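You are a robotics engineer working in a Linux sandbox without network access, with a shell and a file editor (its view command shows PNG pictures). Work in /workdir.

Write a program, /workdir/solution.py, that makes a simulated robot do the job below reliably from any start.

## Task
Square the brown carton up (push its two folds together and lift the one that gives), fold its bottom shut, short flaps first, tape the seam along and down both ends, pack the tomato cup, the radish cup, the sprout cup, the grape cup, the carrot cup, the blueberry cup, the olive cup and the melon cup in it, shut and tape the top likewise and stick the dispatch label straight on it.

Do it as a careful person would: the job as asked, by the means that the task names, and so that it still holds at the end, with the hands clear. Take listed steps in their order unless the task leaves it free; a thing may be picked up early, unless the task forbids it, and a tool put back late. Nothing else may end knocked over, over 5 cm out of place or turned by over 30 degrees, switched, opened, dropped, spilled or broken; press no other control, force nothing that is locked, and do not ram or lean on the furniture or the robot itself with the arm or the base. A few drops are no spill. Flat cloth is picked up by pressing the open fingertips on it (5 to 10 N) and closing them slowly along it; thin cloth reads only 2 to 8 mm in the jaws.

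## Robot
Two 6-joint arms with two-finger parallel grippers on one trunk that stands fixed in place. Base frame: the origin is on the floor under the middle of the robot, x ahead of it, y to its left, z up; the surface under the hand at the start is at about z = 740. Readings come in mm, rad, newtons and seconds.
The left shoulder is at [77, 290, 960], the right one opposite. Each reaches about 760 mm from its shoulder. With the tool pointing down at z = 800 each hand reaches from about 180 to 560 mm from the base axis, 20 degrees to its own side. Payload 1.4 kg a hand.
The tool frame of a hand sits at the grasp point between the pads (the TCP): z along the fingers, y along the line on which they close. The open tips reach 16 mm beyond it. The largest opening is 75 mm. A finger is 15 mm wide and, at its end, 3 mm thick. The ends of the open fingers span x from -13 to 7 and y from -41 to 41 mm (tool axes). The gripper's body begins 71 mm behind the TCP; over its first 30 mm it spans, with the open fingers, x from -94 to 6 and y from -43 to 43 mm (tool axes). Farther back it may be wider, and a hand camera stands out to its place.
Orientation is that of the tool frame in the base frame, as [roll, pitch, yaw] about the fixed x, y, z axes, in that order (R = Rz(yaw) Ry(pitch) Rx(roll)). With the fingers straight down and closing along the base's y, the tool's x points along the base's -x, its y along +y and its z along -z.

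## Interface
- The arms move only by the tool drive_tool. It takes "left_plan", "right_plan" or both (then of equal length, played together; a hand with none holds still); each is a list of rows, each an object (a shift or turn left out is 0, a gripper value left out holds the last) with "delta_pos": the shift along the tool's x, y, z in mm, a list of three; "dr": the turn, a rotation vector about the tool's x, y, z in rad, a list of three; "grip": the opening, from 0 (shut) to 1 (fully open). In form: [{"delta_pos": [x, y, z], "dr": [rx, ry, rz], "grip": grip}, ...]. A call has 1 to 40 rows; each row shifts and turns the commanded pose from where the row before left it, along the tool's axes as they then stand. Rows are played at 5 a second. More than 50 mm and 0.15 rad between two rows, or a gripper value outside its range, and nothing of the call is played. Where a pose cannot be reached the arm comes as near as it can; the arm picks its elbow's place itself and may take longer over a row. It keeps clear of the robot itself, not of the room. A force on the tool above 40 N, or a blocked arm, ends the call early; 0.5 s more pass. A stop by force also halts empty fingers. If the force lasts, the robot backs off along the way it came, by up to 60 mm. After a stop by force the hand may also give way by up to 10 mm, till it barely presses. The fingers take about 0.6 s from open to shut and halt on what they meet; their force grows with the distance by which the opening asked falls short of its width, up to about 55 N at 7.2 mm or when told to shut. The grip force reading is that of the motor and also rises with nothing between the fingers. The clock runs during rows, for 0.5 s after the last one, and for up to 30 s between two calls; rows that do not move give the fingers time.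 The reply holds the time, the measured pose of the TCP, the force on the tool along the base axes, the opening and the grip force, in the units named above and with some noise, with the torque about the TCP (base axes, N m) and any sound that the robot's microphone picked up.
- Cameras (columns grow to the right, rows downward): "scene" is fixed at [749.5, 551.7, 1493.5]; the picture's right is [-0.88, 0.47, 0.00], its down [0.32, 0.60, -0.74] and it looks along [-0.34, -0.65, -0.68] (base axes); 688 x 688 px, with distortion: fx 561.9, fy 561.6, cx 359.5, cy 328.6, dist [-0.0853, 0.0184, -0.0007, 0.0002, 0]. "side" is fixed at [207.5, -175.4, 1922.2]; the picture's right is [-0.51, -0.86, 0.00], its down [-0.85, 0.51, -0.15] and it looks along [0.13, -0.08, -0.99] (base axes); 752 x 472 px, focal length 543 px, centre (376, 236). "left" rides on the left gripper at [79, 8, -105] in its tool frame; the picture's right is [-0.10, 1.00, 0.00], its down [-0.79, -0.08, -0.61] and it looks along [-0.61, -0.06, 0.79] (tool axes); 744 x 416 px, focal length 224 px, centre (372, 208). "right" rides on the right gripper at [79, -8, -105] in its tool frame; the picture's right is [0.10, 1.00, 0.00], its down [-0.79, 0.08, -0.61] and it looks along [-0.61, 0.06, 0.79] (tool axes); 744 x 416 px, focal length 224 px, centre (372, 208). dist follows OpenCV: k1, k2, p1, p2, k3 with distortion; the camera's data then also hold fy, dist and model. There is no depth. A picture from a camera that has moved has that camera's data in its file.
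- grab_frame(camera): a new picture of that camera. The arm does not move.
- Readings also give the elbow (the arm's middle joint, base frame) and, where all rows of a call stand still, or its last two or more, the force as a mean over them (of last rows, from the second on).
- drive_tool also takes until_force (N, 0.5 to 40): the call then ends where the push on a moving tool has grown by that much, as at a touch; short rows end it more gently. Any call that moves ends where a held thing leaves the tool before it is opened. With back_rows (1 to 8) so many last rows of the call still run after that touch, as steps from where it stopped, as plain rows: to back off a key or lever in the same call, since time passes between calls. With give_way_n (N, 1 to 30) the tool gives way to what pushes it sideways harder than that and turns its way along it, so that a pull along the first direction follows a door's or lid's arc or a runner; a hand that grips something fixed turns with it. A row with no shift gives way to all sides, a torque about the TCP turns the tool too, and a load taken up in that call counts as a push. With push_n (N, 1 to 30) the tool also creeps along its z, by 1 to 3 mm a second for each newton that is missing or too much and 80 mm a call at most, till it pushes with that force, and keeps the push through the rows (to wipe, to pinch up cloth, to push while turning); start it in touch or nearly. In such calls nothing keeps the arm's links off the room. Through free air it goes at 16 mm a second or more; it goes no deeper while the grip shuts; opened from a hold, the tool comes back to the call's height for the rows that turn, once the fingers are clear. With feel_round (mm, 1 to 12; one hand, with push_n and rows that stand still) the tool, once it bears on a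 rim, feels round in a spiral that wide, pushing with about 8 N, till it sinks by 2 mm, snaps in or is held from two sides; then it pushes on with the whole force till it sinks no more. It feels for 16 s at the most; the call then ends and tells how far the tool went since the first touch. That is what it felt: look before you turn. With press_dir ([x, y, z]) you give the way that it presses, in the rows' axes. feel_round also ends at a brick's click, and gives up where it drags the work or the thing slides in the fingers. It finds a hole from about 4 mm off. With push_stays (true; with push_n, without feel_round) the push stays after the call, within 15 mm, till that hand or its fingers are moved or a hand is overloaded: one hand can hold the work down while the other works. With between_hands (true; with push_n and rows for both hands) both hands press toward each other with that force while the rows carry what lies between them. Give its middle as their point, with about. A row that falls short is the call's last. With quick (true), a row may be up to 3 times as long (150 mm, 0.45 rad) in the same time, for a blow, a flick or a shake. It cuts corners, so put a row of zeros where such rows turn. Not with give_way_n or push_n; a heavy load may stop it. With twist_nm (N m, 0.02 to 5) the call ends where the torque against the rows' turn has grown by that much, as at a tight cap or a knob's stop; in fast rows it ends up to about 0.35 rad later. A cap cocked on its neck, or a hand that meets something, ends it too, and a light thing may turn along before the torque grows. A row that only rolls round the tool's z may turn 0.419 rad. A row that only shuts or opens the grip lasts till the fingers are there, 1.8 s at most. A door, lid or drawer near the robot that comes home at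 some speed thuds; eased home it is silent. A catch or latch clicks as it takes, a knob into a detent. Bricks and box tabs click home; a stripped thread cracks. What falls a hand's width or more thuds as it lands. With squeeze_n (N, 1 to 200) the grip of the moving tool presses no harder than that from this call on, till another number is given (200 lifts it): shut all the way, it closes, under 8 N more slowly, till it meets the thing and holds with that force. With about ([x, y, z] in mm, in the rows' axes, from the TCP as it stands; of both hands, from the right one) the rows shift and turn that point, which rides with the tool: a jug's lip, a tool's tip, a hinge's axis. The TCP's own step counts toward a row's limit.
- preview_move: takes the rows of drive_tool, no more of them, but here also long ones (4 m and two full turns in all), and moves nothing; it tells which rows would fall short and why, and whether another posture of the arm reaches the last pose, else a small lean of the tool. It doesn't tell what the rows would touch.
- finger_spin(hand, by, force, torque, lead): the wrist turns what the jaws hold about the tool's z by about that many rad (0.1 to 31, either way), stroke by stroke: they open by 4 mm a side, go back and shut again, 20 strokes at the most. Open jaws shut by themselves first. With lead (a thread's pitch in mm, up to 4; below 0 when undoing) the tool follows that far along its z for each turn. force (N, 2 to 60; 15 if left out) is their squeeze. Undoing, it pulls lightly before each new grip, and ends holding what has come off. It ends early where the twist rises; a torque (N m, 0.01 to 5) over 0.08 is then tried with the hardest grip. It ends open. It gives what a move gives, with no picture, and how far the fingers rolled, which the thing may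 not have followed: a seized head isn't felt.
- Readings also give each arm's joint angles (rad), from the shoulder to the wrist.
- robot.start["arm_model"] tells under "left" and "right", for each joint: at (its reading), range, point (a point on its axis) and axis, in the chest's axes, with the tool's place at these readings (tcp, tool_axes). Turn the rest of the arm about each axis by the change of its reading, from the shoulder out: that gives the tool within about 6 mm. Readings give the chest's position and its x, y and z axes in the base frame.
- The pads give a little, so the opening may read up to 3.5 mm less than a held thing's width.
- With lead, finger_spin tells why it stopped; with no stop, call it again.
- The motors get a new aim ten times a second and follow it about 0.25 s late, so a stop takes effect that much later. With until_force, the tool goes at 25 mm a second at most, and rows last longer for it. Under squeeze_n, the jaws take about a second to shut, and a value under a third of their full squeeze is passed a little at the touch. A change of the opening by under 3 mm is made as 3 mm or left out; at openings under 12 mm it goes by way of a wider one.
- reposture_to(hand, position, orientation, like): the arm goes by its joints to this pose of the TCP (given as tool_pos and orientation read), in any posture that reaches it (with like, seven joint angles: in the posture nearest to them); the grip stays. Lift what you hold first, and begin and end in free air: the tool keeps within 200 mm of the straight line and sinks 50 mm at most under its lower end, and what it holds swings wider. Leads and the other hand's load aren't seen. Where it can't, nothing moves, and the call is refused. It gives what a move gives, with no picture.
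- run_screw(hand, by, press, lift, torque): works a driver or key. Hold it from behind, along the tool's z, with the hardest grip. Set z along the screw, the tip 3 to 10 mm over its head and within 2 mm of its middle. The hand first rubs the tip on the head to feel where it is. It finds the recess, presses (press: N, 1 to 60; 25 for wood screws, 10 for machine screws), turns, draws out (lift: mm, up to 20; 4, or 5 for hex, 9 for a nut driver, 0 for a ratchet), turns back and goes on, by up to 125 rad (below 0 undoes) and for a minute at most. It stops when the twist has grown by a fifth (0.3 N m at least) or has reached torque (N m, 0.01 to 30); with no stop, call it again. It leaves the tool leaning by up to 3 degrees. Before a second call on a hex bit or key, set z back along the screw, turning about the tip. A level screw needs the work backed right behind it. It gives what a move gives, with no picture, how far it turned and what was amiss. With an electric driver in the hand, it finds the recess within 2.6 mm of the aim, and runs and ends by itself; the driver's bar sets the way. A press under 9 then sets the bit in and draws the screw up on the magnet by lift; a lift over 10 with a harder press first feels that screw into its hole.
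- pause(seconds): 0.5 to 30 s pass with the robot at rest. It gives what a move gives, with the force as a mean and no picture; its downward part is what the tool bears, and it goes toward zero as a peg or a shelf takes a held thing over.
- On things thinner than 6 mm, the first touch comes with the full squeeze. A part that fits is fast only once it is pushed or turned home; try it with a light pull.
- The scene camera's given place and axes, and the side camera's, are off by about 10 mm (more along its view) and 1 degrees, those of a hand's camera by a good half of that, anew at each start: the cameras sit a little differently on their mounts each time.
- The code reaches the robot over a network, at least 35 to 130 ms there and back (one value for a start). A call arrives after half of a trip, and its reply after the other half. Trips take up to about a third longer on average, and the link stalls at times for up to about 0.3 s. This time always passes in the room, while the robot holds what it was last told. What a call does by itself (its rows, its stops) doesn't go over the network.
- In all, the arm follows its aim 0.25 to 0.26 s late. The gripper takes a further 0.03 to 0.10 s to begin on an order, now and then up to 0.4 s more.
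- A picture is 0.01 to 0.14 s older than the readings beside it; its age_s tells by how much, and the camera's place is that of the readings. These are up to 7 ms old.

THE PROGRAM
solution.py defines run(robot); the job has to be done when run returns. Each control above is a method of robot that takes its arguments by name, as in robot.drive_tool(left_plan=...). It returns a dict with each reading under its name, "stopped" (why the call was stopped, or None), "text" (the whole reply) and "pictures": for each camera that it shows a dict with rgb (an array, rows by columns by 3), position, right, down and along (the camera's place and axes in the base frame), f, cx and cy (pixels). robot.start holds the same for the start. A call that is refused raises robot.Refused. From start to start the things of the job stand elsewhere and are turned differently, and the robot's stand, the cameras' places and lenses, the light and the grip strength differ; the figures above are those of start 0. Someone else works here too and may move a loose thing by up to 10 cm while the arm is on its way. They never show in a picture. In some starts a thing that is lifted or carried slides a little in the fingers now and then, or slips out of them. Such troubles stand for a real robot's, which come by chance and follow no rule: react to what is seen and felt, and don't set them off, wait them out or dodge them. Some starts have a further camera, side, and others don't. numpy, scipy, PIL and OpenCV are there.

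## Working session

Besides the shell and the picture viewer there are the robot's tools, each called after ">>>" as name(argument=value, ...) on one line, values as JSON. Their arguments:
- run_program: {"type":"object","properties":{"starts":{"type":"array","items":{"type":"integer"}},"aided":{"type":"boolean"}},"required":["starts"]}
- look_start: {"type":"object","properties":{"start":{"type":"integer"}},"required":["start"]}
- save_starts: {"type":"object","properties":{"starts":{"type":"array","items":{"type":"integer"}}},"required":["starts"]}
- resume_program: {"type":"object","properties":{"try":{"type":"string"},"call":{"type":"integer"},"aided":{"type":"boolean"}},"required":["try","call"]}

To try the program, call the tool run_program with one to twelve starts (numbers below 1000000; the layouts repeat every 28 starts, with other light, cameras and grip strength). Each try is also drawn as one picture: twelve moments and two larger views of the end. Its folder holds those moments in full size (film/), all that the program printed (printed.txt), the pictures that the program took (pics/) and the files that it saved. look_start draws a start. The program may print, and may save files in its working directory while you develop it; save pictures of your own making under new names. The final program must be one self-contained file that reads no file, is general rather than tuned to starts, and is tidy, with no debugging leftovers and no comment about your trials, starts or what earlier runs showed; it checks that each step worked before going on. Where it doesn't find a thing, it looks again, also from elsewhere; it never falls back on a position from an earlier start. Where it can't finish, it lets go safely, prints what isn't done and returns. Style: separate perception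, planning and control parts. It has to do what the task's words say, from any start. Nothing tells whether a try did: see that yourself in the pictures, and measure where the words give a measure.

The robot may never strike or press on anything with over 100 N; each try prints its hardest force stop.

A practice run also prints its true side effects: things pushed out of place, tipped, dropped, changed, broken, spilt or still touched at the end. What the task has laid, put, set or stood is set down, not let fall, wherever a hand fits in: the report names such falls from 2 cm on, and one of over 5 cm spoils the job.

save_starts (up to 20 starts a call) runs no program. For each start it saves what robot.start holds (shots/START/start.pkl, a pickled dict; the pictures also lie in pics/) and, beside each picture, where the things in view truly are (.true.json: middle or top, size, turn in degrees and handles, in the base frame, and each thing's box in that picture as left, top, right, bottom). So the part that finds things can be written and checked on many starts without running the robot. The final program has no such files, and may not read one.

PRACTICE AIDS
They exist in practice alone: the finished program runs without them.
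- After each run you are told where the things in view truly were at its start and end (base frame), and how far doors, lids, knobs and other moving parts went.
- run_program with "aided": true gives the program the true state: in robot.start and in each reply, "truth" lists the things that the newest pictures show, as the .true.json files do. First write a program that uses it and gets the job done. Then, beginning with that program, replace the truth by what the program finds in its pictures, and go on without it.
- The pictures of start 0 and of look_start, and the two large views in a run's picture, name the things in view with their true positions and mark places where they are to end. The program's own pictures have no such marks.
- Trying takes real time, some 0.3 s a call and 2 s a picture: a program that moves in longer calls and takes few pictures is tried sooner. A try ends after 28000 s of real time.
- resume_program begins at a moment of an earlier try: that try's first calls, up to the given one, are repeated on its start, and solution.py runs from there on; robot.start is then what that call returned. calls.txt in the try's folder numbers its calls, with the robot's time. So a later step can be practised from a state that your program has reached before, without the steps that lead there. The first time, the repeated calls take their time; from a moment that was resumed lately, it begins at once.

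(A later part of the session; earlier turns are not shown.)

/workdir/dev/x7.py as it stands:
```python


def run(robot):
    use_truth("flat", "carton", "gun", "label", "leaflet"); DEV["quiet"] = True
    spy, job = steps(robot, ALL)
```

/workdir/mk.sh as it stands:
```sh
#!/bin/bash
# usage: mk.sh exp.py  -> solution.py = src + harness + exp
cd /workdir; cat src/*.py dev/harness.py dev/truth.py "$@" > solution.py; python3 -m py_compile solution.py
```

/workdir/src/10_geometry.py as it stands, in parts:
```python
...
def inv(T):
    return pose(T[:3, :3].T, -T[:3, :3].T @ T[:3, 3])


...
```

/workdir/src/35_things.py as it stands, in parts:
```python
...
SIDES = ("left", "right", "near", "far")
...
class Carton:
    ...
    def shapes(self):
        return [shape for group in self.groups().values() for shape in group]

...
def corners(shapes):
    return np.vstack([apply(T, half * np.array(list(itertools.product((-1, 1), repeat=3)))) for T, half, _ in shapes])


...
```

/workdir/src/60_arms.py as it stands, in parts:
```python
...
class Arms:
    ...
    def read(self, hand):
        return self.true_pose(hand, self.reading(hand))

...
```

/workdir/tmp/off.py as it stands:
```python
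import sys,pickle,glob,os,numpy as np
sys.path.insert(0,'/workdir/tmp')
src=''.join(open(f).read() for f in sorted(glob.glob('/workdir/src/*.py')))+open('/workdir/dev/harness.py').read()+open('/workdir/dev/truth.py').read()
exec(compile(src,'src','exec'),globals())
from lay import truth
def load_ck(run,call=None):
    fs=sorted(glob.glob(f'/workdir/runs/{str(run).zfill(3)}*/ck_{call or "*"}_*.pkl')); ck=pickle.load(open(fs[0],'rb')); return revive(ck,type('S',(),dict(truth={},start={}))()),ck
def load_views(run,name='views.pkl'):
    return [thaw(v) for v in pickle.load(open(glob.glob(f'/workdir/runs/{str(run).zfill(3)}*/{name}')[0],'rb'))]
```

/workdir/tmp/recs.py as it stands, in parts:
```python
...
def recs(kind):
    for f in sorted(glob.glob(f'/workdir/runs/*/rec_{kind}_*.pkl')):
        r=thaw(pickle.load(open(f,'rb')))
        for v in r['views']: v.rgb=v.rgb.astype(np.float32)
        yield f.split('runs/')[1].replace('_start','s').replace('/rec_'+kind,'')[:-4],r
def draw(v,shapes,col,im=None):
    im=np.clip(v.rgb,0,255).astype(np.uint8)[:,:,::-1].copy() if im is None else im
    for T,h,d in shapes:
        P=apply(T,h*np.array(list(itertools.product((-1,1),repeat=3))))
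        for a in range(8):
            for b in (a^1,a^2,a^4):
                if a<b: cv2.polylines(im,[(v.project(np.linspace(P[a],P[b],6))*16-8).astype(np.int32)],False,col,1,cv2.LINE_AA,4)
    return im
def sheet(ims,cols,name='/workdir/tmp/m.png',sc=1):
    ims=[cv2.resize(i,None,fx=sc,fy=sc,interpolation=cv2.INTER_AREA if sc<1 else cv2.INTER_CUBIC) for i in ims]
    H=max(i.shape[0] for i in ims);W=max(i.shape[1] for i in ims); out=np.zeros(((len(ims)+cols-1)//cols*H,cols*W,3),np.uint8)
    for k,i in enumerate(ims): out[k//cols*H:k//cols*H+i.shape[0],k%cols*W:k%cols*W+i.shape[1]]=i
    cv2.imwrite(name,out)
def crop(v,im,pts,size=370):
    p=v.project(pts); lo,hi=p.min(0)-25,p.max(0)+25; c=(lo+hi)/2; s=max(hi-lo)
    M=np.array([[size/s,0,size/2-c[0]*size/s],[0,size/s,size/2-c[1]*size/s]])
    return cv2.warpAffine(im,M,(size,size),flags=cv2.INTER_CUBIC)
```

```bash
cd /workdir && cat src/72_handling.py src/74_carton_work.py
```

```text
# =============================================== control: cups and the tape gun

class Handling:
    """Takes, carries and sets down the cups and the tape gun."""

    def __init__(self, arms, eyes):
        self.arms, self.eyes, self.world = arms, eyes, arms.world

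    def hand_for(self, name):
        hand = "left" if self.world.cups[name][1] > -130 else "right"
        self.arms.park(OTHER[hand])
        return hand

    def take_cup(self, hand, name, head, lean):
        """False if the cup is no longer where it was seen, or has not come with the hand."""
        arms, foot = self.arms, self.world.cups[name]
        grip = cup_grip(foot, head, lean)
        arms.travel(hand, shifted(grip, Z * 70), grip=FULL_OPENING)
        arms.move(hand, shifted(grip, Z * 38))
        arms.settle(hand, shifted(grip, Z * 38))
        self.eyes.note_cups(arms.look(hand))
        if norm(self.world.cups[name] - foot) > 5:
            arms.move(hand, shifted(grip, Z * 70))
            return False
        arms.move(hand, shifted(arms.aim[hand], -Z * 38), step=15)
        arms.grip(hand, 0, 2, squeeze_n=12)
        if not 44 < arms.opening(hand) < 58:
            arms.grip(hand, FULL_OPENING, 2)
            arms.move(hand, shifted(grip, Z * 70))
            return False
        del self.world.cups[name]
        arms.load[hand] = Load(placed(inv(grip), cup_balls(foot)), 0.5)
        arms.move(hand, shifted(grip, Z * 80), step=20)
        return True

    def leave_cup(self, hand, name, foot, head, lean):
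        arms, grip = self.arms, cup_grip(foot, head, lean)
        arms.travel(hand, shifted(grip, Z * 80))
        arms.move(hand, shifted(grip, Z * 15), shifted(grip, -Z), step=15)
        arms.let_go(hand, FULL_OPENING)
        self.world.cups[name] = foot
        arms.move(hand, shifted(grip, Z * 70), step=20)

    def shift_cup(self, name, near, keep_out):
        """Stands a cup on a free spot of the table, close to `near` and clear of the given balls."""
        arms, world, hand = self.arms, self.world, self.hand_for(name)
        for _ in range(4):
            foot = self.eyes.cup(hand, name)
            room = arms.room(hand).without(name)
            value, *plan = plan_cup_move(arms.kin[hand], hand, room, foot, free_spots(world, room, near, keep_out))
            if value > 1.3:
                break
            lean, head, spot, last = plan
            if self.take_cup(hand, name, head, lean):
                return self.leave_cup(hand, name, spot, last, lean)
        raise Trouble("there is no way to move the %s cup" % name)

    def reach_into_carton(self, hand, poses, **options):
        """Finds out on the first of the poses how far the hand is off, and makes up for it on the others."""
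        arms = self.arms
        arms.move(hand, poses[0], step=15)
        arms.settle(hand, poses[0], np.zeros(3), within=1.0)
        bias = arms.aim[hand][:3, 3] - poses[0][:3, 3]
        arms.move(hand, *[shifted(T, bias) for T in poses[1:]], **options)

    def lower_into_carton(self, hand, name, slot, way):
        arms, world = self.arms, self.world
        arms.travel(hand, way[0])
        self.reach_into_carton(hand, [*way[1:3], shifted(way[3], -Z * 2)], step=10)
        arms.let_go(hand, RELEASE)
        arms.move(hand, shifted(arms.aim[hand], Z * 38), step=15)
        arms.move(hand, way[1], step=15, grip=0)
        start = apply(way[3], vec(-6, 0, 2)) * [1, 1, 0] + on_floor(world.carton, slot[0]) * Z
        if len(slot) > 1:
            nudger = "right" if slot[0][0] < -60 else hand
            poses = plan_nudge(arms.kin[nudger], nudger, Room(world.groups()), start, on_floor(world.carton, slot[1]))
            if nudger != hand:
                arms.move(hand, way[0])
                arms.park(hand)
                hand = nudger
                arms.travel(hand, shifted(poses[0], Z * 110), grip=0)
            self.reach_into_carton(hand, poses, step=7)
        world.cups[name] = on_floor(world.carton, slot[-1])
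        world.packed.append(name)
        arms.move(hand, way[1] if len(slot) == 1 else shifted(arms.aim[hand], Z * 40))

    def pack(self, name, slot):
        """Stands a cup in a slot of the carton, if need be by way of a handier spot on the table."""
        arms, world, relays = self.arms, self.world, 0
        for _ in range(6):
            hand = self.hand_for(name)
            foot = self.eyes.cup(hand, name)
            kin, room = arms.kin[hand], arms.room(hand).without(name)
            value, lean, head, way = plan_cup_into(kin, hand, room, world.carton, foot, vec(*slot[0]))
            print("  pack", name, round(value, 2), round(lean), round(grip_options(kin, hand, room, foot, lean)[0], 2), why(kin, way[-1], room, close_hand(hand, RELEASE)))
            if relays < 2 and grip_options(kin, hand, room, foot, lean)[0] > 0.8:
                self.shift_cup(name, flat(kin.base) + X * (340 - 40 * relays) + Z * TABLE, np.zeros((0, 4)))
                relays += 1
            elif value < 1.5 and self.take_cup(hand, name, head, lean):
                return self.lower_into_carton(hand, name, slot, way)
        raise Trouble("there is no way to pack the %s cup" % name)

    def clear(self, balls, keep_out):
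        """Moves the cups that stand among the balls out of the way."""
        for name, foot in list(self.world.cups.items()):
            if Room({name: [cup_shape(foot)]}).clearance(balls) < 12:
                self.shift_cup(name, foot, np.vstack([balls, keep_out]))

    def take_gun(self, grip):
        arms, hand = self.arms, "right"
        T = self.eyes.gun() @ grip
        arms.travel(hand, shifted(T, Z * 110), grip=52)
        arms.move(hand, shifted(T, Z * 45))
        arms.settle(hand, shifted(T, Z * 45))
        arms.move(hand, shifted(arms.aim[hand], -Z * 45), step=15)
        arms.grip(hand, 0, 2, squeeze_n=200)
        if not 17 < arms.opening(hand) < 25:
            raise Trouble("the tape gun is not in the fingers")
        self.world.gun, arms.load[hand] = None, gun_load(grip)
        arms.move(hand, shifted(T, Z * 90), step=15)

    def leave_gun(self, G, grip):
        arms, hand, T = self.arms, "right", G @ grip
        arms.travel(hand, shifted(T, Z * 90), pace=0.6)
        arms.move(hand, shifted(T, Z * 15), T, step=15)
        arms.let_go(hand, 52)
        self.world.gun = G
        arms.move(hand, shifted(T, Z * 110))


# ================================================= control: shaping the carton

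class Folding:
    """Squares the carton up, turns it, and folds its flaps."""

    def __init__(self, arms, eyes):
        self.arms, self.eyes, self.world = arms, eyes, arms.world

    def squeeze(self, plan, stations, step):
        """Takes both tips through the stations, pushing toward each other."""
        pairs = [[self.arms.kin[hand].loaded(T, plan.along * SIDE[hand] * force, apply(T, TIP)) for hand, T in zip(HANDS, tips)]
                 for *tips, force in stations]
        for pair in pairs:
            self.arms.both([pair], step=step)

    def pop(self, plan):
        arms = self.arms
        for hand, T in zip(HANDS, plan.beside_folds(90)):
            arms.travel(hand, T, grip=0)
        arms.both([plan.beside_folds(22)])
        for hand, T in zip(HANDS, plan.beside_folds(22)):
            arms.settle(hand, T)
        arms.both([[shifted(arms.aim[hand], -Z * 19) for hand in HANDS]], step=10)
        self.squeeze(plan, plan.pop(), 5)
        self.squeeze(plan, [plan.rise(*key) for key in ((30, 12), (45, 10), (60, 9), (75, 8), (90, 7), (105, 6))], 12)
        self.squeeze(plan, [plan.rise(skew, 0) for skew in (80, 55, 30)], 14)
        off = shifted(arms.aim["right"], plan.along * 40)
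        arms.move("right", off, shifted(off, plan.along * 10 + Z * 50))
        self.world.carton = plan.carton(42, plan.slide)

    def bend_past_square(self, plan):
        """With the left tip as a stop, raises the right wall; then presses the tube over from above."""
        arms, kin, along = self.arms, self.arms.kin["right"], plan.along
        start = self.world.carton.skew

        def lean_on(touch, ahead, downward):
            T, place = touch
            arms.move("right", kin.loaded(T, -along * ahead - Z * downward, place), step=10)

        arms.travel("right", shifted(plan.finger_on_wall(start, 170, 50)[0], along * 40 + Z * 30), grip=FULL_OPENING)
        arms.move("right", plan.finger_on_wall(start, 145, 50)[0], step=15)
        for skew in (55, 70):
            lean_on(plan.finger_on_wall(max(skew, start), 130, 48), 2, 0)
        lean_on(plan.cradle(85), 2, 2)
        lean_on(plan.cradle(97), 2, 10)
        arms.move("left", plan.tip(-30, 20, 40), plan.tip(-60, 90, 40), plan.tip(-190, 200, 20))
        for skew, force in ((110, 8), (125, 5), (138, 5)):
            lean_on(plan.cradle(skew), 1.5, force)
        arms.pause(8)
        last = plan.cradle(85)[0]
        arms.move("right", *[plan.cradle(skew)[0] for skew in (125, 110, 95)],
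                  *[shifted(last, (Z + along) * off) for off in (30, 70)], step=15)
        self.world.carton = plan.carton(86)

    def stand_up(self, goal):
        """Takes the lying carton by its uppermost flap and stands it at the goal."""
        arms, carton = self.arms, self.world.carton
        room = Room(self.world.groups()).without(*carton.groups())
        plans = {hand: plan_stand_up(arms.kin[hand], hand, carton, room, goal) for hand in HANDS}
        hand = min(HANDS, key=lambda hand: plans[hand][0])
        poses = plans[hand][1]
        arms.park(OTHER[hand])
        arms.travel(hand, backed(poses[0], 60), grip=55)
        arms.move(hand, poses[0], step=12)
        arms.grip(hand, 0, 2, squeeze_n=200)
        if not 1.2 < arms.opening(hand) < 6:
            raise Trouble("the carton's flap is not in the fingers")
        arms.move(hand, *poses[1:], step=15, swing=0.08)
        arms.let_go(hand, 50)
        self.world.carton = carton.but(goal).set_down()
        arms.move(hand, backed(poses[-1], 55), step=15)

    def lay_down(self, goal):
        """Takes the standing carton between both hands and lays it on its far wall."""
        arms, carton = self.arms, self.world.carton
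        stations = plan_lay_down(arms.kin, carton, Room(self.world.groups()).without(*carton.groups()), goal)
        for hand, touch in zip(HANDS, stations[0]):
            arms.travel(hand, touch.off(30), grip=0)
        arms.both([[touch.off(8) for touch in stations[0]]], step=12)
        pressed = [[touch.pressing(arms.kin[hand], 6) for hand, touch in zip(HANDS, touches)] for touches in stations]
        arms.both(pressed[:1], step=4)
        arms.both(pressed[1:], step=6)
        arms.both([[touch.off(distance) for touch in stations[-1]] for distance in (3, 30)], step=10)
        self.world.carton = carton.but(goal).set_down().turned_over()

    def slide(self, goal):
        """Draws the open carton over the table by its short flaps."""
        arms, carton = self.arms, self.world.carton
        moved = carton.but(goal).set_down()
        first, last = ([short_flap_grip(c, hand) for hand in HANDS] for c in (carton, moved))
        for hand, T in zip(HANDS, first):
            arms.travel(hand, shifted(T, Z * 65), grip=45)
        arms.both([first], step=15)
        arms.both([first] * 2, grips=dict.fromkeys(HANDS, 0), squeeze_n=200)
        if not all(1.2 < arms.opening(hand) < 6 for hand in HANDS):
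            raise Trouble("the carton's flaps are not in the fingers")
        arms.both([last], step=10)
        arms.both([last] * 2, grips=dict.fromkeys(HANDS, 40))
        self.world.carton = moved
        arms.both([[shifted(T, Z * 65) for T in last]])

    def press_through(self, stations, force):
        """Leads both hands through their touches, each pushing as hard as it takes to keep up."""
        arms, forces = self.arms, dict.fromkeys(HANDS, force)
        for k, touches in enumerate(stations):
            for _ in range(4):
                arms.both([[touch.pressing(arms.kin[hand], forces[hand] * (1 if k else 0.5)) for hand, touch in zip(HANDS, touches)]],
                          step=8, swing=0.08, grips={hand: touch.opening for hand, touch in zip(HANDS, touches)})
                lags = [0.0]
                for hand, touch in zip(HANDS, touches if k else []):
                    point = apply(inv(touch.T), touch.place)
                    lags.append((touch.place - apply(arms.read(hand), point)) @ touch.push)
                    give = (apply(touch.pressing(arms.kin[hand], 1), point) - touch.place) @ touch.push
                    forces[hand] = float(np.clip(forces[hand] + 0.7 * lags[-1] / (give + 0.4), 2, 10))
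                if max(lags) < 5:
                    break

    def hook_short_flaps(self, last):
        arms, carton = self.arms, self.world.carton
        for hand in HANDS:
            arms.travel(hand, hook(carton, hand, 0, 30, 70).T, grip=56)
        self.press_through([[hook(carton, hand, angle) for hand in HANDS] for angle in (*range(0, last, 15), last)], 5)

    def crease_short_flaps(self, angle):
        """Bends both short flaps in, and holds them till they have taken the bend."""
        arms, carton, rest = self.arms, self.world.carton, 0.6 * angle
        self.hook_short_flaps(angle)
        arms.pause(12)
        arms.both([[hook(carton, hand, a).T for hand in HANDS] for a in np.linspace(angle, rest, 5)[1:]], step=15)
        arms.both([[shifted(hook(carton, hand, rest).T, Z * up - carton.T[:3, 0] * SIDE[hand] * out) for hand in HANDS]
                   for up, out in ((30, 10), (90, 70))])
        self.world.carton = carton.but(left=rest, right=rest, skew=90)

    def lock_short_flaps(self):
        """Short flaps that have sprung up would jam the long ones. So the hands hold them down, and bend the far
        flap over them."""
        arms, carton = self.arms, self.world.carton

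        def lean_on(short, far, downward, inward, slack=0.0):
            touches = [straddle(carton, hand, short, far, slack) for hand in HANDS]
            aims = [arms.kin[hand].loaded(tip.pressing(arms.kin[hand], downward), edge.push * inward, edge.place)
                    for hand, (tip, edge) in zip(HANDS, touches)]
            arms.both([aims], step=6, swing=0.05, grips=dict.fromkeys(HANDS, touches[0][0].opening))

        start = [straddle(carton, hand, 52, 0, 30)[0].T for hand in HANDS]
        for hand, T in zip(HANDS, start):
            arms.travel(hand, backed(T, 75), grip=FULL_OPENING)
        arms.both([start], step=12)
        for short, force in ((75, 3), (98, 9)):
            lean_on(short, 0, force, 0, 30)
        for far in (2, 10, 18, 26, 34, 42, 48):
            lean_on(98, far, 9, min(3.2, 1 + far / 15))
        self.world.carton = carton.but(left=90, right=90, far=46)

    def crease_far_flap(self):
        """The right hand takes the far flap over from both, and creases it."""
        arms, carton, kin = self.arms, self.world.carton, self.arms.kin["right"]

        def leave(hand, far):
            touch = straddle(carton, hand, 88, far, 14)[0]
            arms.move(hand, touch.T, step=8, grip=touch.opening)
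            arms.move(hand, backed(touch.T, 100), step=14)

        leave("right", 46)
        first = far_hook(carton, 46)
        arms.travel("right", shifted(first.T, Z * 45), grip=first.opening)
        arms.move("right", first.off(10), step=12)
        arms.settle("right", first.off(10))
        for angle, force in ((46, 5), (52, 9), (54, 9)):
            arms.move("right", far_hook(carton, angle).pressing(kin, force), step=6)
            DEV["watch"](self)
        leave("left", 46)
        for angle, force in ((60, 9), (75, 9), (88, 10)):
            arms.move("right", far_hook(carton, angle).pressing(kin, force), step=8)
            DEV["watch"](self)
        arms.pause(6)
        arms.move("right", *[far_hook(carton, angle).T for angle in (80, 65, 50)], shifted(far_hook(carton, 50).T, Z * 60), step=12)
        self.world.carton = carton.but(far=50)

    def hold_long_flaps(self):
        arms, carton = self.arms, self.world.carton
        angle, slope, force = LONG_FLAP_KEYS["far"][-1]
        arms.move("left", shifted(flat_press(carton, "far", angle, slope).pressing(arms.kin["left"], force), -Z * 10), step=5, swing=0.05)
        self.world.carton = carton.but(near=90, far=90)

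    def press_long_flap(self, side):
        arms, carton, keys = self.arms, self.world.carton, LONG_FLAP_KEYS[side]
        arms.travel("left", flat_press(carton, side, 0, keys[0][1], 30).T, grip=34)
        for angle, slope, force in keys:
            touch = flat_press(carton, side, angle, slope, 8 if angle < 40 else 0)
            arms.move("left", touch.pressing(arms.kin["left"], force), step=8, swing=0.08)

    def shut_long_flaps(self):
        """Creases the near flap, folds the far one, and stays with the left hand on both."""
        arms, carton = self.arms, self.world.carton
        self.press_long_flap("near")
        arms.pause(6)
        arms.move("left", *[flat_press(carton, "near", *key).T for key in ((78, -4), (60, 0), (50, 3, 15), (50, 3, 70))], step=12)
        self.world.carton = carton.but(near=50)
        self.press_long_flap("far")
        self.hold_long_flaps()
```

```bash
cd /workdir && sed -i '/DEV\["watch"\](self)/d' src/74_carton_work.py && sed -i '/print("  pack", name/d' src/72_handling.py && sed -i '/print("  ", len(inside)/d' src/80_job.py && ./mk.sh dev/x7.py && time (for s in 0 3; do python3 dev/fake.py start $s > tmp/dry$s.txt 2>&1 & done; wait); for s in 0 3; do echo "-- $s"; cut -c1-400 tmp/dry$s.txt | tail -n 12; done
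```

```text
-- 0
   NO GUN IN TRUTH
[survey 48] [make_room 102] [square_up 142] [stand_up 156] [fold_bottom 206] [tape1 235] [tape2 243] [tape3 257] [lay_down 270] [turn_up 284] [pack 486] [crease_top 510] [lock_top 524] [far_top 538] [fold_top 562] [top1 590] [top2 598] [top3 612] [gun_back 624] [label 647] 
-- 3
   NO GUN IN TRUTH
[survey 30] FAILED in make_room call 34   File "solution.py", line 2152, in make_room
    self.handling.take_gun(CARRY_GRIP)
    ~~~~~~~~~~~~~~~~~~~~~~^^^^^^^^^^^^
  File "solution.py", line 1788, in take_gun
    arms.travel(hand, shifted(T, Z * 110), grip=52)
    ~~~~~~~~~~~^^^^^^^^^^^^^^^^^^^^^^^^^^^^^^^^^^^^
  File "solution.py", line 1545, in travel
    raise Trouble("a pose is out of the %s arm's reach" % hand)
sol.Trouble: a pose is out of the right arm's reach

real	0m52.214s
user	0m56.841s
sys	0m1.490s
```

>>> run_program(starts=[0,3,6], aided=true)

```text
start 0: the program ran to its end; ended at 167 s after 79 calls; force stops 0; side effects: none; picture: runs/093_start0/film.png
truly, at the start (base frame, mm): brown carton middle [383.0, -72.0, 742.0], turned -83.0 degrees; tomato cup middle [296.0, 189.0, 770.0], turned -66.0 degrees; brown carton inside top [341.0, -78.0, 828.0], turned -83.0 degrees; radish cup middle [264.0, -635.0, 770.0], turned -117.0 degrees; sprout cup middle [413.0, 146.0, 770.0], turned 91.0 degrees; grape cup middle [600.0, 62.0, 770.0], turned -28.0 degrees; carrot cup middle [525.0, 180.0, 770.0], turned 127.0 degrees; blueberry cup middle [469.0, 275.0, 770.0], turned 0.0 degrees; olive cup middle [655.0, 269.0, 770.0], turned -64.0 degrees; melon cup middle [579.0, -77.0, 770.0], turned 51.0 degrees; dispatch label middle [388.0, -591.0, 815.0], turned -86.0 degrees; brown carton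 back bottom flap middle [314.0, -252.0, 752.0], turned to 0.0 degrees (shut 90.0, open 0.0); brown carton back wall middle [405.0, -241.0, 752.0], turned to 178.0 degrees (shut 90.0, open 0.0); brown carton front bottom flap middle [292.0, -84.0, 742.0], turned to 0.0 degrees (shut 90.0, open 0.0); brown carton back top flap middle [495.0, -229.0, 752.0], turned to 0.0 degrees (shut 90.0, open 0.0); brown carton left bottom flap middle [291.0, -44.0, 749.0], turned to 0.0 degrees (shut 90.0, open 0.0)
truly, at the end (base frame, mm): brown carton middle [383.0, -72.0, 742.0], turned -83.0 degrees; tomato cup middle [296.0, 189.0, 770.0], turned -66.0 degrees; brown carton inside top [341.0, -78.0, 828.0], turned -83.0 degrees; radish cup middle [264.0, -635.0, 770.0], turned -117.0 degrees; sprout cup middle [413.0, 146.0, 770.0], turned 91.0 degrees; grape cup middle [622.0, 127.0, 770.0], turned -22.0 degrees; carrot cup middle [525.0, 180.0, 770.0], turned 127.0 degrees; blueberry cup middle [469.0, 275.0, 770.0], turned 0.0 degrees; olive cup middle [655.0, 269.0, 770.0], turned -64.0 degrees; melon cup middle [579.0, -77.0, 770.0], turned 51.0 degrees; dispatch label middle [388.0, -591.0, 815.0], turned -86.0 degrees; brown carton left wall middle [378.0, -32.0, 749.0], turned to 2.0 degrees (shut 90.0, open 0.0); brown carton left top flap middle [465.0, -21.0, 749.0], turned to 0.0 degrees (shut 90.0, open 0.0); red tape gun middle [306.0, -497.0, 769.0], turned 25.0 degrees; brown carton left bottom flap middle [291.0, -44.0, 749.0], turned to 0.0 degrees (shut 90.0, open 0.0); brown carton front top flap middle [474.0, -61.0, 742.0], turned to 0.0 degrees (shut 90.0, open 0.0)
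truly, parts that move: brown carton back bottom flap turns from 90 (shut) to 0 (open) degrees: 0 at the start, 0 to 0 on the way, 0 at the end; brown carton back wall turns from 90 (shut) to 0 (open) degrees: 178 at the start, 178 to 178 on the way, 178 at the end; brown carton front bottom flap turns from 90 (shut) to 0 (open) degrees: 0 at the start, 0 to 0 on the way, 0 at the end; brown carton back top flap turns from 90 (shut) to 0 (open) degrees: 0 at the start, 0 to 0 on the way, 0 at the end; brown carton left bottom flap turns from 90 (shut) to 0 (open) degrees: 0 at the start, 0 to 0 on the way, 0 at the end; brown carton left top flap turns from 90 (shut) to 0 (open) degrees: 0 at the start, 0 to 0 on the way, 0 at the end; brown carton left wall turns from 90 (shut) to 0 (open) degrees: 2 at the start, 2 to 2 on the way, 2 at the end; brown carton front top flap turns from 90 (shut) to 0 (open) degrees: 0 at the start, 0 to 0 on the way, 0 at the end
[survey 48] FAILED in make_room call 79   File "solution.py", line 2154, in make_room
    self.handling.clear(np.vstack([hands, filling(shapes)]), np.zeros((0, 4)))
    ~~~~~~~~~~~~~~~~~~~^^^^^^^^^^^^^^^^^^^^^^^^^^^^^^^^^^^^^^^^^^^^^^^^^^^^^^^
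  File "solution.py", line 1783, in clear
    self.shift_cup(name, foot, np.vstack([balls, keep_out]))
    ~~~~~~~~~~~~~~^^^^^^^^^^^^^^^^^^^^^^^^^^^^^^^^^^^^^^^^^^
  File "solution.py", line 1733, in shift_cup
    raise Trouble("there is no way to move the %s cup" % name)
<run_path>.Trouble: there is no way to move the sprout cup

start 3: the program ran to its end; ended at 90 s after 34 calls; force stops 0; side effects: none; picture: runs/093_start3/film.png
truly, at the start (base frame, mm): brown carton middle [332.0, 354.0, 742.0], turned -45.0 degrees; tomato cup middle [29.0, 482.0, 770.0], turned -150.0 degrees; brown carton inside top [303.0, 324.0, 828.0], turned -45.0 degrees; radish cup middle [631.0, -151.0, 770.0], turned -129.0 degrees; sprout cup middle [476.0, 462.0, 770.0], turned -130.0 degrees; grape cup middle [223.0, 499.0, 770.0], turned -91.0 degrees; carrot cup middle [455.0, 717.0, 770.0], turned 129.0 degrees; blueberry cup middle [228.0, 663.0, 770.0], turned -37.0 degrees; olive cup middle [332.0, 672.0, 770.0], turned 174.0 degrees; melon cup middle [158.0, 610.0, 770.0], turned -33.0 degrees; dispatch label middle [767.0, 25.0, 815.0], turned -45.0 degrees; brown carton back bottom flap middle [388.0, 169.0, 752.0], turned to 0.0 degrees (shut 90.0, open 0.0); brown carton right bottom flap middle [419.0, 143.0, 745.0], turned to -0.0 degrees (shut 90.0, open 0.0); brown carton left wall middle [304.0, 382.0, 749.0], turned to 2.0 degrees (shut 90.0, open 0.0); brown carton left top flap middle [366.0, 444.0, 749.0], turned to 0.0 degrees (shut 90.0, open 0.0); brown carton left bottom flap middle [242.0, 320.0, 749.0], turned to 0.0 degrees (shut 90.0, open 0.0)
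truly, at the end (base frame, mm): tomato cup middle [29.0, 482.0, 770.0], turned -150.0 degrees; brown carton inside top [303.0, 324.0, 828.0], turned -45.0 degrees; radish cup middle [631.0, -151.0, 770.0], turned -129.0 degrees; sprout cup middle [476.0, 462.0, 770.0], turned -130.0 degrees; grape cup middle [223.0, 499.0, 770.0], turned -91.0 degrees; carrot cup middle [455.0, 717.0, 770.0], turned 129.0 degrees; blueberry cup middle [228.0, 663.0, 770.0], turned -37.0 degrees; olive cup middle [332.0, 672.0, 770.0], turned 174.0 degrees; melon cup middle [158.0, 610.0, 770.0], turned -33.0 degrees; dispatch label middle [767.0, 25.0, 815.0], turned -45.0 degrees; red tape gun middle [633.0, 80.0, 769.0], turned 55.0 degrees; brown carton right wall middle [481.0, 205.0, 745.0], turned to 2.0 degrees (shut 90.0, open 0.0); label feeder middle [786.0, 43.0, 777.0], turned -45.0 degrees; brown carton back bottom flap middle [388.0, 169.0, 752.0], turned to 0.0 degrees (shut 90.0, open 0.0); brown carton back wall middle [452.0, 233.0, 752.0], turned to 178.0 degrees (shut 90.0, open 0.0); brown carton right top flap middle [543.0, 267.0, 745.0], turned to -0.0 degrees (shut 90.0, open 0.0)
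truly, parts that move: brown carton back bottom flap turns from 90 (shut) to 0 (open) degrees: 0 at the start, 0 to 0 on the way, 0 at the end; brown carton right bottom flap turns from 90 (shut) to 0 (open) degrees: -0 at the start, -0 to -0 on the way, -0 at the end; brown carton left wall turns from 90 (shut) to 0 (open) degrees: 2 at the start, 2 to 2 on the way, 2 at the end; brown carton left top flap turns from 90 (shut) to 0 (open) degrees: 0 at the start, 0 to 0 on the way, 0 at the end; brown carton left bottom flap turns from 90 (shut) to 0 (open) degrees: 0 at the start, 0 to 0 on the way, 0 at the end; brown carton front top flap turns from 90 (shut) to 0 (open) degrees: 0 at the start, 0 to 0 on the way, 0 at the end; brown carton front bottom flap turns from 90 (shut) to 0 (open) degrees: 0 at the start, 0 to 0 on the way, 0 at the end; brown carton back top flap turns from 90 (shut) to 0 (open) degrees: 0 at the start, 0 to 0 on the way, 0 at the end
[survey 30] FAILED in make_room call 34   File "solution.py", line 2152, in make_room
    self.handling.take_gun(CARRY_GRIP)
    ~~~~~~~~~~~~~~~~~~~~~~^^^^^^^^^^^^
  File "solution.py", line 1788, in take_gun
    arms.travel(hand, shifted(T, Z * 110), grip=52)
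    ~~~~~~~~~~~^^^^^^^^^^^^^^^^^^^^^^^^^^^^^^^^^^^^
  File "solution.py", line 1545, in travel
    raise Trouble("a pose is out of the %s arm's reach" % hand)
<run_path>.Trouble: a pose is out of the right arm's reach

start 6: the program ran to its end; ended at 274 s after 144 calls; force stops 1, the hardest at 48 N; side effects: none; picture: runs/093_start6/film.png
truly, at the start (base frame, mm): brown carton middle [361.0, -87.0, 742.0], turned -87.0 degrees; tomato cup middle [366.0, 153.0, 770.0], turned 28.0 degrees; brown carton inside top [319.0, -89.0, 828.0], turned -87.0 degrees; radish cup middle [344.0, -699.0, 770.0], turned -45.0 degrees; sprout cup middle [366.0, 324.0, 770.0], turned 116.0 degrees; grape cup middle [507.0, 253.0, 770.0], turned -99.0 degrees; carrot cup middle [658.0, 9.0, 770.0], turned 137.0 degrees; blueberry cup middle [715.0, 200.0, 770.0], turned 132.0 degrees; olive cup middle [701.0, 111.0, 770.0], turned 71.0 degrees; melon cup middle [567.0, 117.0, 770.0], turned -6.0 degrees; dispatch label middle [518.0, -643.0, 815.0], turned -85.0 degrees; brown carton front bottom flap middle [270.0, -92.0, 742.0], turned to 0.0 degrees (shut 90.0, open 0.0); brown carton left bottom flap middle [271.0, -52.0, 749.0], turned to 0.0 degrees (shut 90.0, open 0.0); brown carton left wall middle [359.0, -47.0, 749.0], turned to 2.0 degrees (shut 90.0, open 0.0); brown carton back bottom flap middle [279.0, -262.0, 752.0], turned to 0.0 degrees (shut 90.0, open 0.0); brown carton back wall middle [370.0, -257.0, 752.0], turned to 178.0 degrees (shut 90.0, open 0.0)
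truly, at the end (base frame, mm): brown carton middle [363.0, -56.0, 742.0], turned -86.0 degrees; tomato cup middle [324.0, 225.0, 770.0], turned 37.0 degrees; brown carton inside top [321.0, -59.0, 828.0], turned -86.0 degrees; radish cup middle [344.0, -699.0, 770.0], turned -45.0 degrees; sprout cup middle [366.0, 324.0, 770.0], turned 116.0 degrees; grape cup middle [507.0, 253.0, 770.0], turned -99.0 degrees; carrot cup middle [658.0, 9.0, 770.0], turned 137.0 degrees; blueberry cup middle [715.0, 200.0, 770.0], turned 132.0 degrees; olive cup middle [701.0, 111.0, 770.0], turned 71.0 degrees; melon cup middle [600.0, 150.0, 770.0], turned -2.0 degrees; dispatch label middle [518.0, -643.0, 815.0], turned -85.0 degrees; brown carton back bottom flap middle [281.0, -180.0, 868.0], turned to 0.0 degrees (shut 90.0, open 0.0); brown carton back wall middle [372.0, -173.0, 868.0], turned to 133.7 degrees (shut 90.0, open 0.0); brown carton right bottom flap middle [289.0, -247.0, 804.0], turned to 0.1 degrees (shut 90.0, open 0.0); brown carton back top flap middle [463.0, -167.0, 869.0], turned to -0.6 degrees (shut 90.0, open 0.0); brown carton right wall middle [376.0, -241.0, 804.0], turned to 46.3 degrees (shut 90.0, open 0.0)
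truly, parts that move: brown carton front bottom flap turns from 90 (shut) to 0 (open) degrees: 0 at the start, 0 to 0.4 on the way, 0.4 at the end; brown carton left bottom flap turns from 90 (shut) to 0 (open) degrees: 0 at the start, -0.1 to 0 on the way, -0.1 at the end; brown carton left wall turns from 90 (shut) to 0 (open) degrees: 2 at the start, 2 to 119.1 on the way, 46.3 at the end; brown carton back bottom flap turns from 90 (shut) to 0 (open) degrees: 0 at the start, 0 to 0 on the way, 0 at the end; brown carton back wall turns from 90 (shut) to 0 (open) degrees: 178 at the start, 70.3 to 178 on the way, 133.7 at the end; brown carton right bottom flap turns from 90 (shut) to 0 (open) degrees: -0 at the start, -0 to 0.1 on the way, 0.1 at the end; brown carton right wall turns from 90 (shut) to 0 (open) degrees: 2 at the start, 2 to 119.1 on the way, 46.3 at the end; brown carton left top flap turns from 90 (shut) to 0 (open) degrees: 0 at the start, 0 to 6.5 on the way, 1.2 at the end
[survey 49] [make_room 93] 130 239.3 bend_past_squa:18 stopped in row 4 (right hand): the held thing left the tool; the comma
133 243.4 lean_on:1844      stopped in row 3 (right hand): the force on the tool passed its limit 
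[square_up 135] FAILED in stand_up call 144   File "solution.py", line 2163, in stand_up
    self.folding.stand_up(self.site)
    ~~~~~~~~~~~~~~~~~~~~~^^^^^^^^^^^
  File "solution.py", line 1869, in stand_up
    arms.travel(hand, backed(poses[0], 60), grip=55)
    ~~~~~~~~~~~^^^^^^^^^^^^^^^^^^^^^^^^^^^^^^^^^^^^^
  File "solution.py", line 1549, in travel
    raise Trouble("something is in the %s arm's way" % hand)
<run_path>.Trouble: something is in the right arm's way
```

```bash
cd /workdir && cat > tmp/a.py <<'E'
exec(open('/workdir/tmp/recs.py').read())
for n,r in recs('survey'):
    print(n,[v.camera for v in r['views']])
    if n.startswith('093s0'):
        sheet([draw(v,[],0)[:472] for v in r['views']],4,sc=0.5)
E
python3 tmp/a.py
```

```text
093s0_048 ['scene', 'side', 'left', 'left', 'left', 'left', 'left', 'left', 'left', 'left', 'left', 'right', 'right', 'right', 'right', 'right', 'right', 'right', 'right', 'right', 'right', 'right', 'right']
093s3_030 ['scene', 'side', 'left', 'left', 'left', 'left', 'left', 'left', 'left', 'left', 'left', 'right', 'right', 'right']
093s6_049 ['scene', 'side', 'left', 'left', 'left', 'left', 'left', 'left', 'left', 'left', 'left', 'right', 'right', 'right', 'right', 'right', 'right', 'right', 'right', 'right', 'right', 'right', 'right']
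```

View /workdir/tmp/m.png

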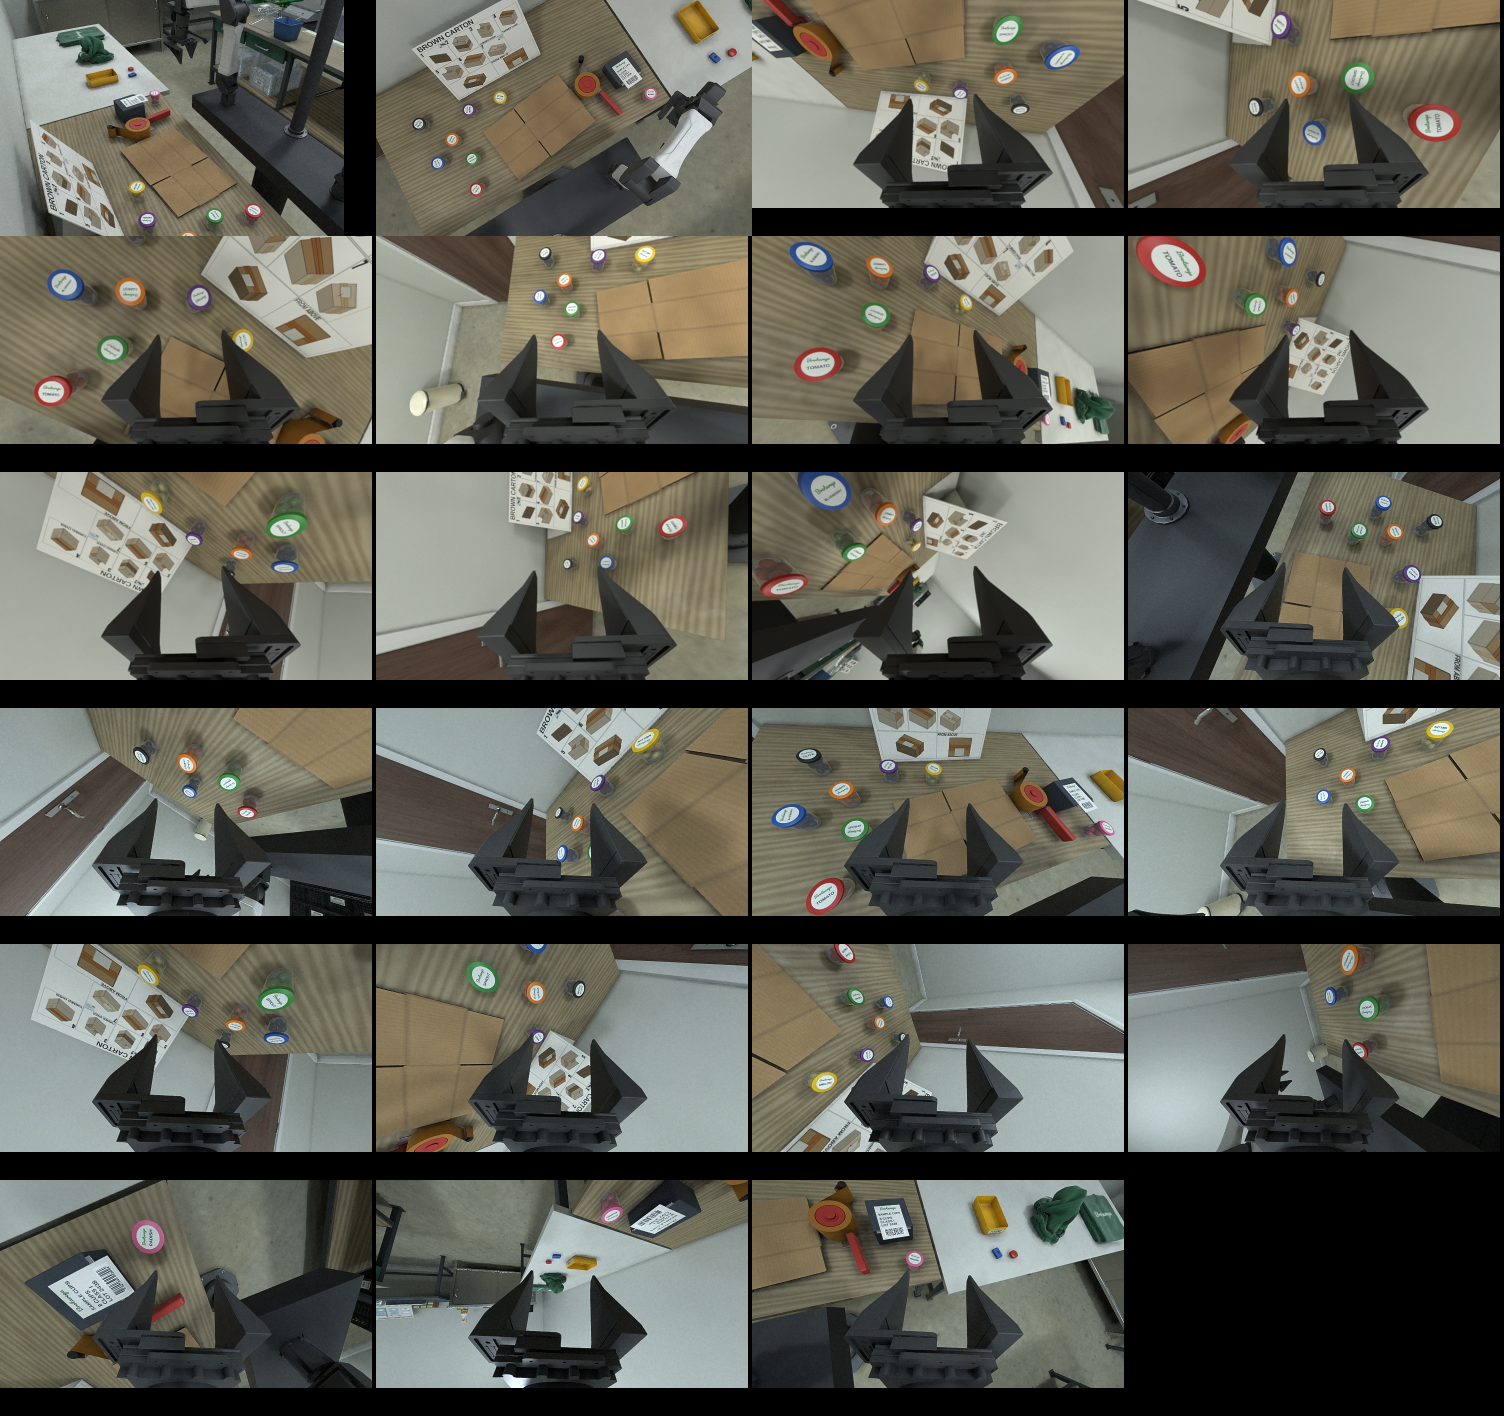

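```bash
cd /workdir && cat > tmp/a.py <<'E'
exec(open('/workdir/tmp/recs.py').read())
R=list(recs('carton'))
for n,r in R:
    b,t=r['belief'],r['truth']; d=inv(b.T)@t.T
    print(n,''.join(v.camera[:2] for v in r['views']),'z%.0f sk%.0f'%(t.T[2,3],t.skew),[round(t.upper[s]) for s in SIDES],[round(t.lower[s]) for s in SIDES],'| d',d[:3,3].round(),round(t.skew-b.skew),[round(t.upper[s]-b.upper[s]) for s in SIDES])
E
python3 tmp/a.py | sed 's/, / /g' | cut -c1-130 | awk 'NR%2==1'; cat src/30_body.py | sed -n 1,111p; grep -n "def minimise" -A22 src/10_geometry.py
```

```text
074s11_092 leriscsi z747 sk2 [0 0 0 0] [0 0 0 0] | d [0. 0. 0.] 0 [0 0 0 0]
074s11_134 leriscsi z827 sk81 [0 0 0 0] [0 0 0 0] | d [-9. -1. -8.] -5 [0 0 0 0]
075s11_114 riscsi z800 sk42 [0 0 0 0] [1 0 0 0] | d [12. -1.  3.] 0 [0 0 0 0]
075s11_145 leriscsi z874 sk88 [0 0 0 1] [1 0 0 0] | d [-8. -5. -0.] -5 [0 0 0 1]
076s11_193 riscsi z874 sk92 [97 93 90 89] [1 0 0 0] | d [ 3.  7. -0.] 0 [0 0 0 -1]
080s11_272 leriscsi z874 sk92 [97 93 90 90] [1 0 2 0] | d [-0. -0. -0.] 0 [0 0 0 1]
082s11_301 leriscsi z828 sk88 [1 0 0 1] [96 91 90 90] | d [-2. -1. -1.] 0 [0 0 0 -1]
083s11_314 lescsi z790 sk88 [1 0 1 1] [97 93 90 90] | d [-2.  1.  0.] 0 [0 0 1 0]
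083s11_355 lescsi z790 sk88 [1 0 1 1] [97 93 90 90] | d [-0.  0.  0.] 0 [0 0 0 0]
083s11_431 lescsi z790 sk88 [1 0 1 1] [97 93 90 90] | d [-0. -0.  0.] 0 [0 0 0 0]
083s11_490 lescsi z790 sk88 [1 0 1 1] [97 93 90 90] | d [0. 0. 0.] 0 [0 0 0 0]
084s11_314 lescsi z790 sk88 [1 0 1 1] [97 93 90 90] | d [-2.  1.  0.] 0 [0 0 1 0]
084s11_372 lescsi z790 sk88 [1 0 1 1] [97 93 90 90] | d [-0.  0.  0.] 0 [0 0 0 0]
084s11_425 lescsi z790 sk88 [1 0 1 1] [97 93 90 90] | d [-0. -0.  0.] 0 [0 0 0 0]
085s11_469 lescsi z790 sk88 [1 0 1 1] [97 93 90 90] | d [0. 0. 0.] 0 [0 0 0 0]
085s11_542 lescsi z790 sk88 [1 0 1 1] [97 93 90 90] | d [0. 0. 0.] 0 [0 0 0 0]
086s11_589 scsi z790 sk88 [1 0 1 1] [97 93 90 90] | d [-0. -0. -0.] 0 [0 0 0 0]
086s11_633 scsi z790 sk88 [78 88 0 21] [97 93 90 90] | d [ 0. -1.  0.] 0 [-7 3 0 -5]
087s11_604 scsi z790 sk88 [65 64 0 0] [97 93 90 90] | d [-0. -0. -0.] -2 [5 4 -1 -1]
088s11_604 scsi z790 sk88 [65 64 0 0] [97 93 90 90] | d [-0. -0. -0.] -2 [5 4 -1 -1]
089s11_589 scsi z790 sk88 [1 0 1 1] [97 93 90 90] | d [-0. -0. -0.] 0 [0 0 0 0]
089s11_613 scsi z790 sk88 [66 64 0 0] [97 93 90 90] | d [ 1. -1.  0.] -2 [6 4 -1 -1]
089s11_669 riscsi z790 sk89 [90 88 90 90] [90 93 90 90] | d [ 8.  9. -0.] 0 [3 0 0 0]
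092s11_757 lescsi z790 sk89 [90 90 90 90] [90 93 90 90] | d [-2. -3.  0.] 0 [0 2 0 0]
093s6_099 leriscsi z747 sk2 [0 0 0 0] [0 0 0 0] | d [0. 0. 0.] 0 [0 0 0 0]
093s6_143 leriscsi z805 sk46 [0 0 0 0] [0 0 0 -1] | d [  6. -24.  -9.] -40 [0 0 0 0]


# ======================================================= models: the robot

TABLE = 740.0
TIP = vec(-3, 0, 16)
FULL_OPENING = 75.0
CAMERA_IN_TOOL = {"left": vec(79, 8, -105), "right": vec(79, -8, -105)}
FINGER_BALLS = np.array([[-3, 1, 12, 4.5], [-5, 2, 3, 9], [-5, 4, -12, 11], [-24, 3, -14, 9], [-6, 8, -32, 13],
                         [-27, 7, -34, 12], [-48, 5, -36, 10], [-6, 15, -58, 16], [-34, 15, -58, 16],
                         [-60, 14, -58, 16], [-83, 14, -62, 16]], float)
FINGERTIPS = [0, 1, len(FINGER_BALLS), len(FINGER_BALLS) + 1]
FINGER_ENDS = [k + n for n in (0, len(FINGER_BALLS)) for k in range(4)]
FINGERS = list(range(2 * len(FINGER_BALLS)))
PALM_BALLS = np.array([[-12, 26, -84, 20], [-12, -26, -84, 20], [-76, 26, -84, 20], [-76, -26, -84, 20],
                       [-44, 18, -92, 28], [-44, -18, -92, 28], [-44, 0, -128, 35], [-44, 0, -166, 36],
                       [12, 0, -98, 14], [38, 0, -101, 9], [57, 0, -103, 9]], float)


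def box(T, half):
    return T, np.asarray(half, float), False


def drum(T, radius, half_height):
    return T, vec(radius, radius, half_height), True


def hand_balls(hand, opening):
    """Balls (x, y, z, radius) that cover a hand, in its tool frame; the fingers' balls come first."""
    one = FINGER_BALLS + vec(0, opening / 2, 0, 0)
    return np.vstack([one, one * vec(1, -1, 1, 1), PALM_BALLS, np.append(CAMERA_IN_TOOL[hand], 20)])


def close_hand(hand, opening):
    """Like hand_balls, for tight places: the fingers as points on their edges."""
    edges = [np.linspace([x0, y0, 16, 0], [x1, y1, -57, 0], 11) for x0, x1 in ((-12, -96), (-5, -45), (2, 5))
             for y0, y1 in ((0, 0), (3.5, 27))]
    one = np.vstack(edges) + vec(0, opening / 2, 0, 0)
    return np.vstack([one, one * vec(1, -1, 1, 1), hand_balls(hand, opening)[len(FINGERS):]])


def placed(T, balls):
    return np.column_stack([apply(T, balls[:, :3]), balls[:, 3]])


def arm_balls(kin, q, tool_balls):
    """Balls that cover the hand (first) and the moving links of an arm."""
    links = kin.chain(q)
    shoulder, elbow, pitch = (apply(links[k], kin.points[k + 1]) for k in range(3))
    wrist = apply(links[3], kin.wrist0)
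    motor = wrist + 1.4 * (apply(links[3], kin.points[4]) - wrist)
    along = unit(pitch - elbow)
    knee = elbow + 14 * along + 56 * cross(along, links[0][:3, :3] @ kin.side0)
    centres = [motor, (motor + pitch) / 2] + [pitch + (knee - pitch) * s for s in (0, 0.2, 0.4, 0.6, 0.8, 1)] \
        + [elbow + (shoulder - elbow) * s for s in (0, 0.15, 0.3)]
    radii = [36, 36, 42, 38, 38, 42, 48, 48, 48, 42, 42]
    return np.vstack([placed(links[-1] @ kin.tool0, tool_balls), np.column_stack([centres, radii])])


class Room:
    """What an arm has to keep clear of: named groups of boxes and drums, and balls."""

    def __init__(self, groups, balls=None):
        self.groups = groups
        shapes = [s for group in groups.values() for s in group]
        self.names = [name for name, group in groups.items() for _ in group]
        self.axes = np.array([s[0][:3, :3] for s in shapes])
        self.offsets = np.einsum("sj,sjk->sk", np.array([s[0][:3, 3] for s in shapes]), self.axes)[:, None]
        self.halves = np.array([s[1] for s in shapes])[:, None]
        self.round = np.array([s[2] for s in shapes])
        self.balls = balls

    def without(self, *names):
        return Room({k: v for k, v in self.groups.items() if k not in names}, self.balls)

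    def plus(self, **groups):
        return Room({**self.groups, **groups}, self.balls)

    def gaps(self, balls):
        """The free distance from each shape (rows) to each ball (columns)."""
        local = np.abs(balls[:, :3] @ self.axes - self.offsets)
        local[self.round, :, 0] = np.hypot(local[self.round, :, 0], local[self.round, :, 1])
        local[self.round, :, 1] = 0
        out = local - self.halves
        return np.sqrt((np.maximum(out, 0) ** 2).sum(2)) + np.minimum(out.max(2), 0) - balls[:, 3]

    def clearance(self, balls):
        least = self.gaps(balls).min()
        return float(least if self.balls is None else min(least, ball_gap(balls, self.balls)))


def ball_gap(a, b):
    d = np.sqrt(((a[:, None, :3] - b[None, :, :3]) ** 2).sum(2))
    return float((d - a[:, None, 3] - b[None, :, 3]).min())


def screened(eye, points, balls):
    """Which points the balls hide from an eye."""
    rays, centres = np.asarray(points, float).reshape(-1, 3) - eye, balls[:, :3] - eye
    lengths = np.linalg.norm(rays, axis=1)[:, None]
    along = rays @ centres.T / lengths
    aside = (centres ** 2).sum(1) - along ** 2
    return ((along > 0) & (along < lengths) & (aside < balls[:, 3] ** 2)).any(1).reshape(np.shape(points)[:-1])


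FIXED_SHAPES = {
    "table": [box(pose(None, [0, 0, TABLE - 100]), [3000, 3000, 100])],
    "robot": [box(pose(None, [0, 0, 830]), [125, 420, 70]), drum(pose(None, [-60, 0, 1200]), 70, 400),
              box(pose(None, [0, 0, 1450]), [170, 120, 110])]
    + [drum(pose(None, [65, 300 * side, 950]), 62, 55) for side in (1, -1)],
}
144:def minimise(cost, seeds, spread, rounds=14, brood=14, seed=1):
145-    """A small evolution strategy: the best parameters near the seeds, and their cost."""
146-    random = np.random.default_rng(seed)
147-    spread = np.asarray(spread, float)
148-    pool = sorted(((cost(np.asarray(s, float)), k, np.asarray(s, float)) for k, s in enumerate(seeds)))
149-    for k in range(rounds):
150-        parents = pool[:max(1, 4 - 4 * k // rounds)]
151-        scale = 0.85 ** (k * 14 / rounds)
152-        for j in range(brood):
153-            child = parents[j % len(parents)][2] + random.normal(0, 1, len(spread)) * spread * scale
154-            pool.append((cost(child), len(seeds) + k * brood + j, child))
155-        pool = sorted(pool)[:4]
156-    return pool[0][2], pool[0][0]
157-
158-
159-class Trouble(Exception):
160-    """A step cannot go on as planned."""
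```

```bash
cd /workdir && cat > tmp/a.py <<'E'
exec(open('/workdir/tmp/recs.py').read())
R=dict(recs('carton')); ims=[]
for n in ['075s11_114','075s11_145','080s11_272','083s11_431','087s11_604']:
    r=R[n]
    for v in r['views']: ims.append(crop(v,draw(v,[],0),corners(r['truth'].shapes()),330))
sheet(ims,4)
E
python3 tmp/a.py
```

```text
(no output)
```

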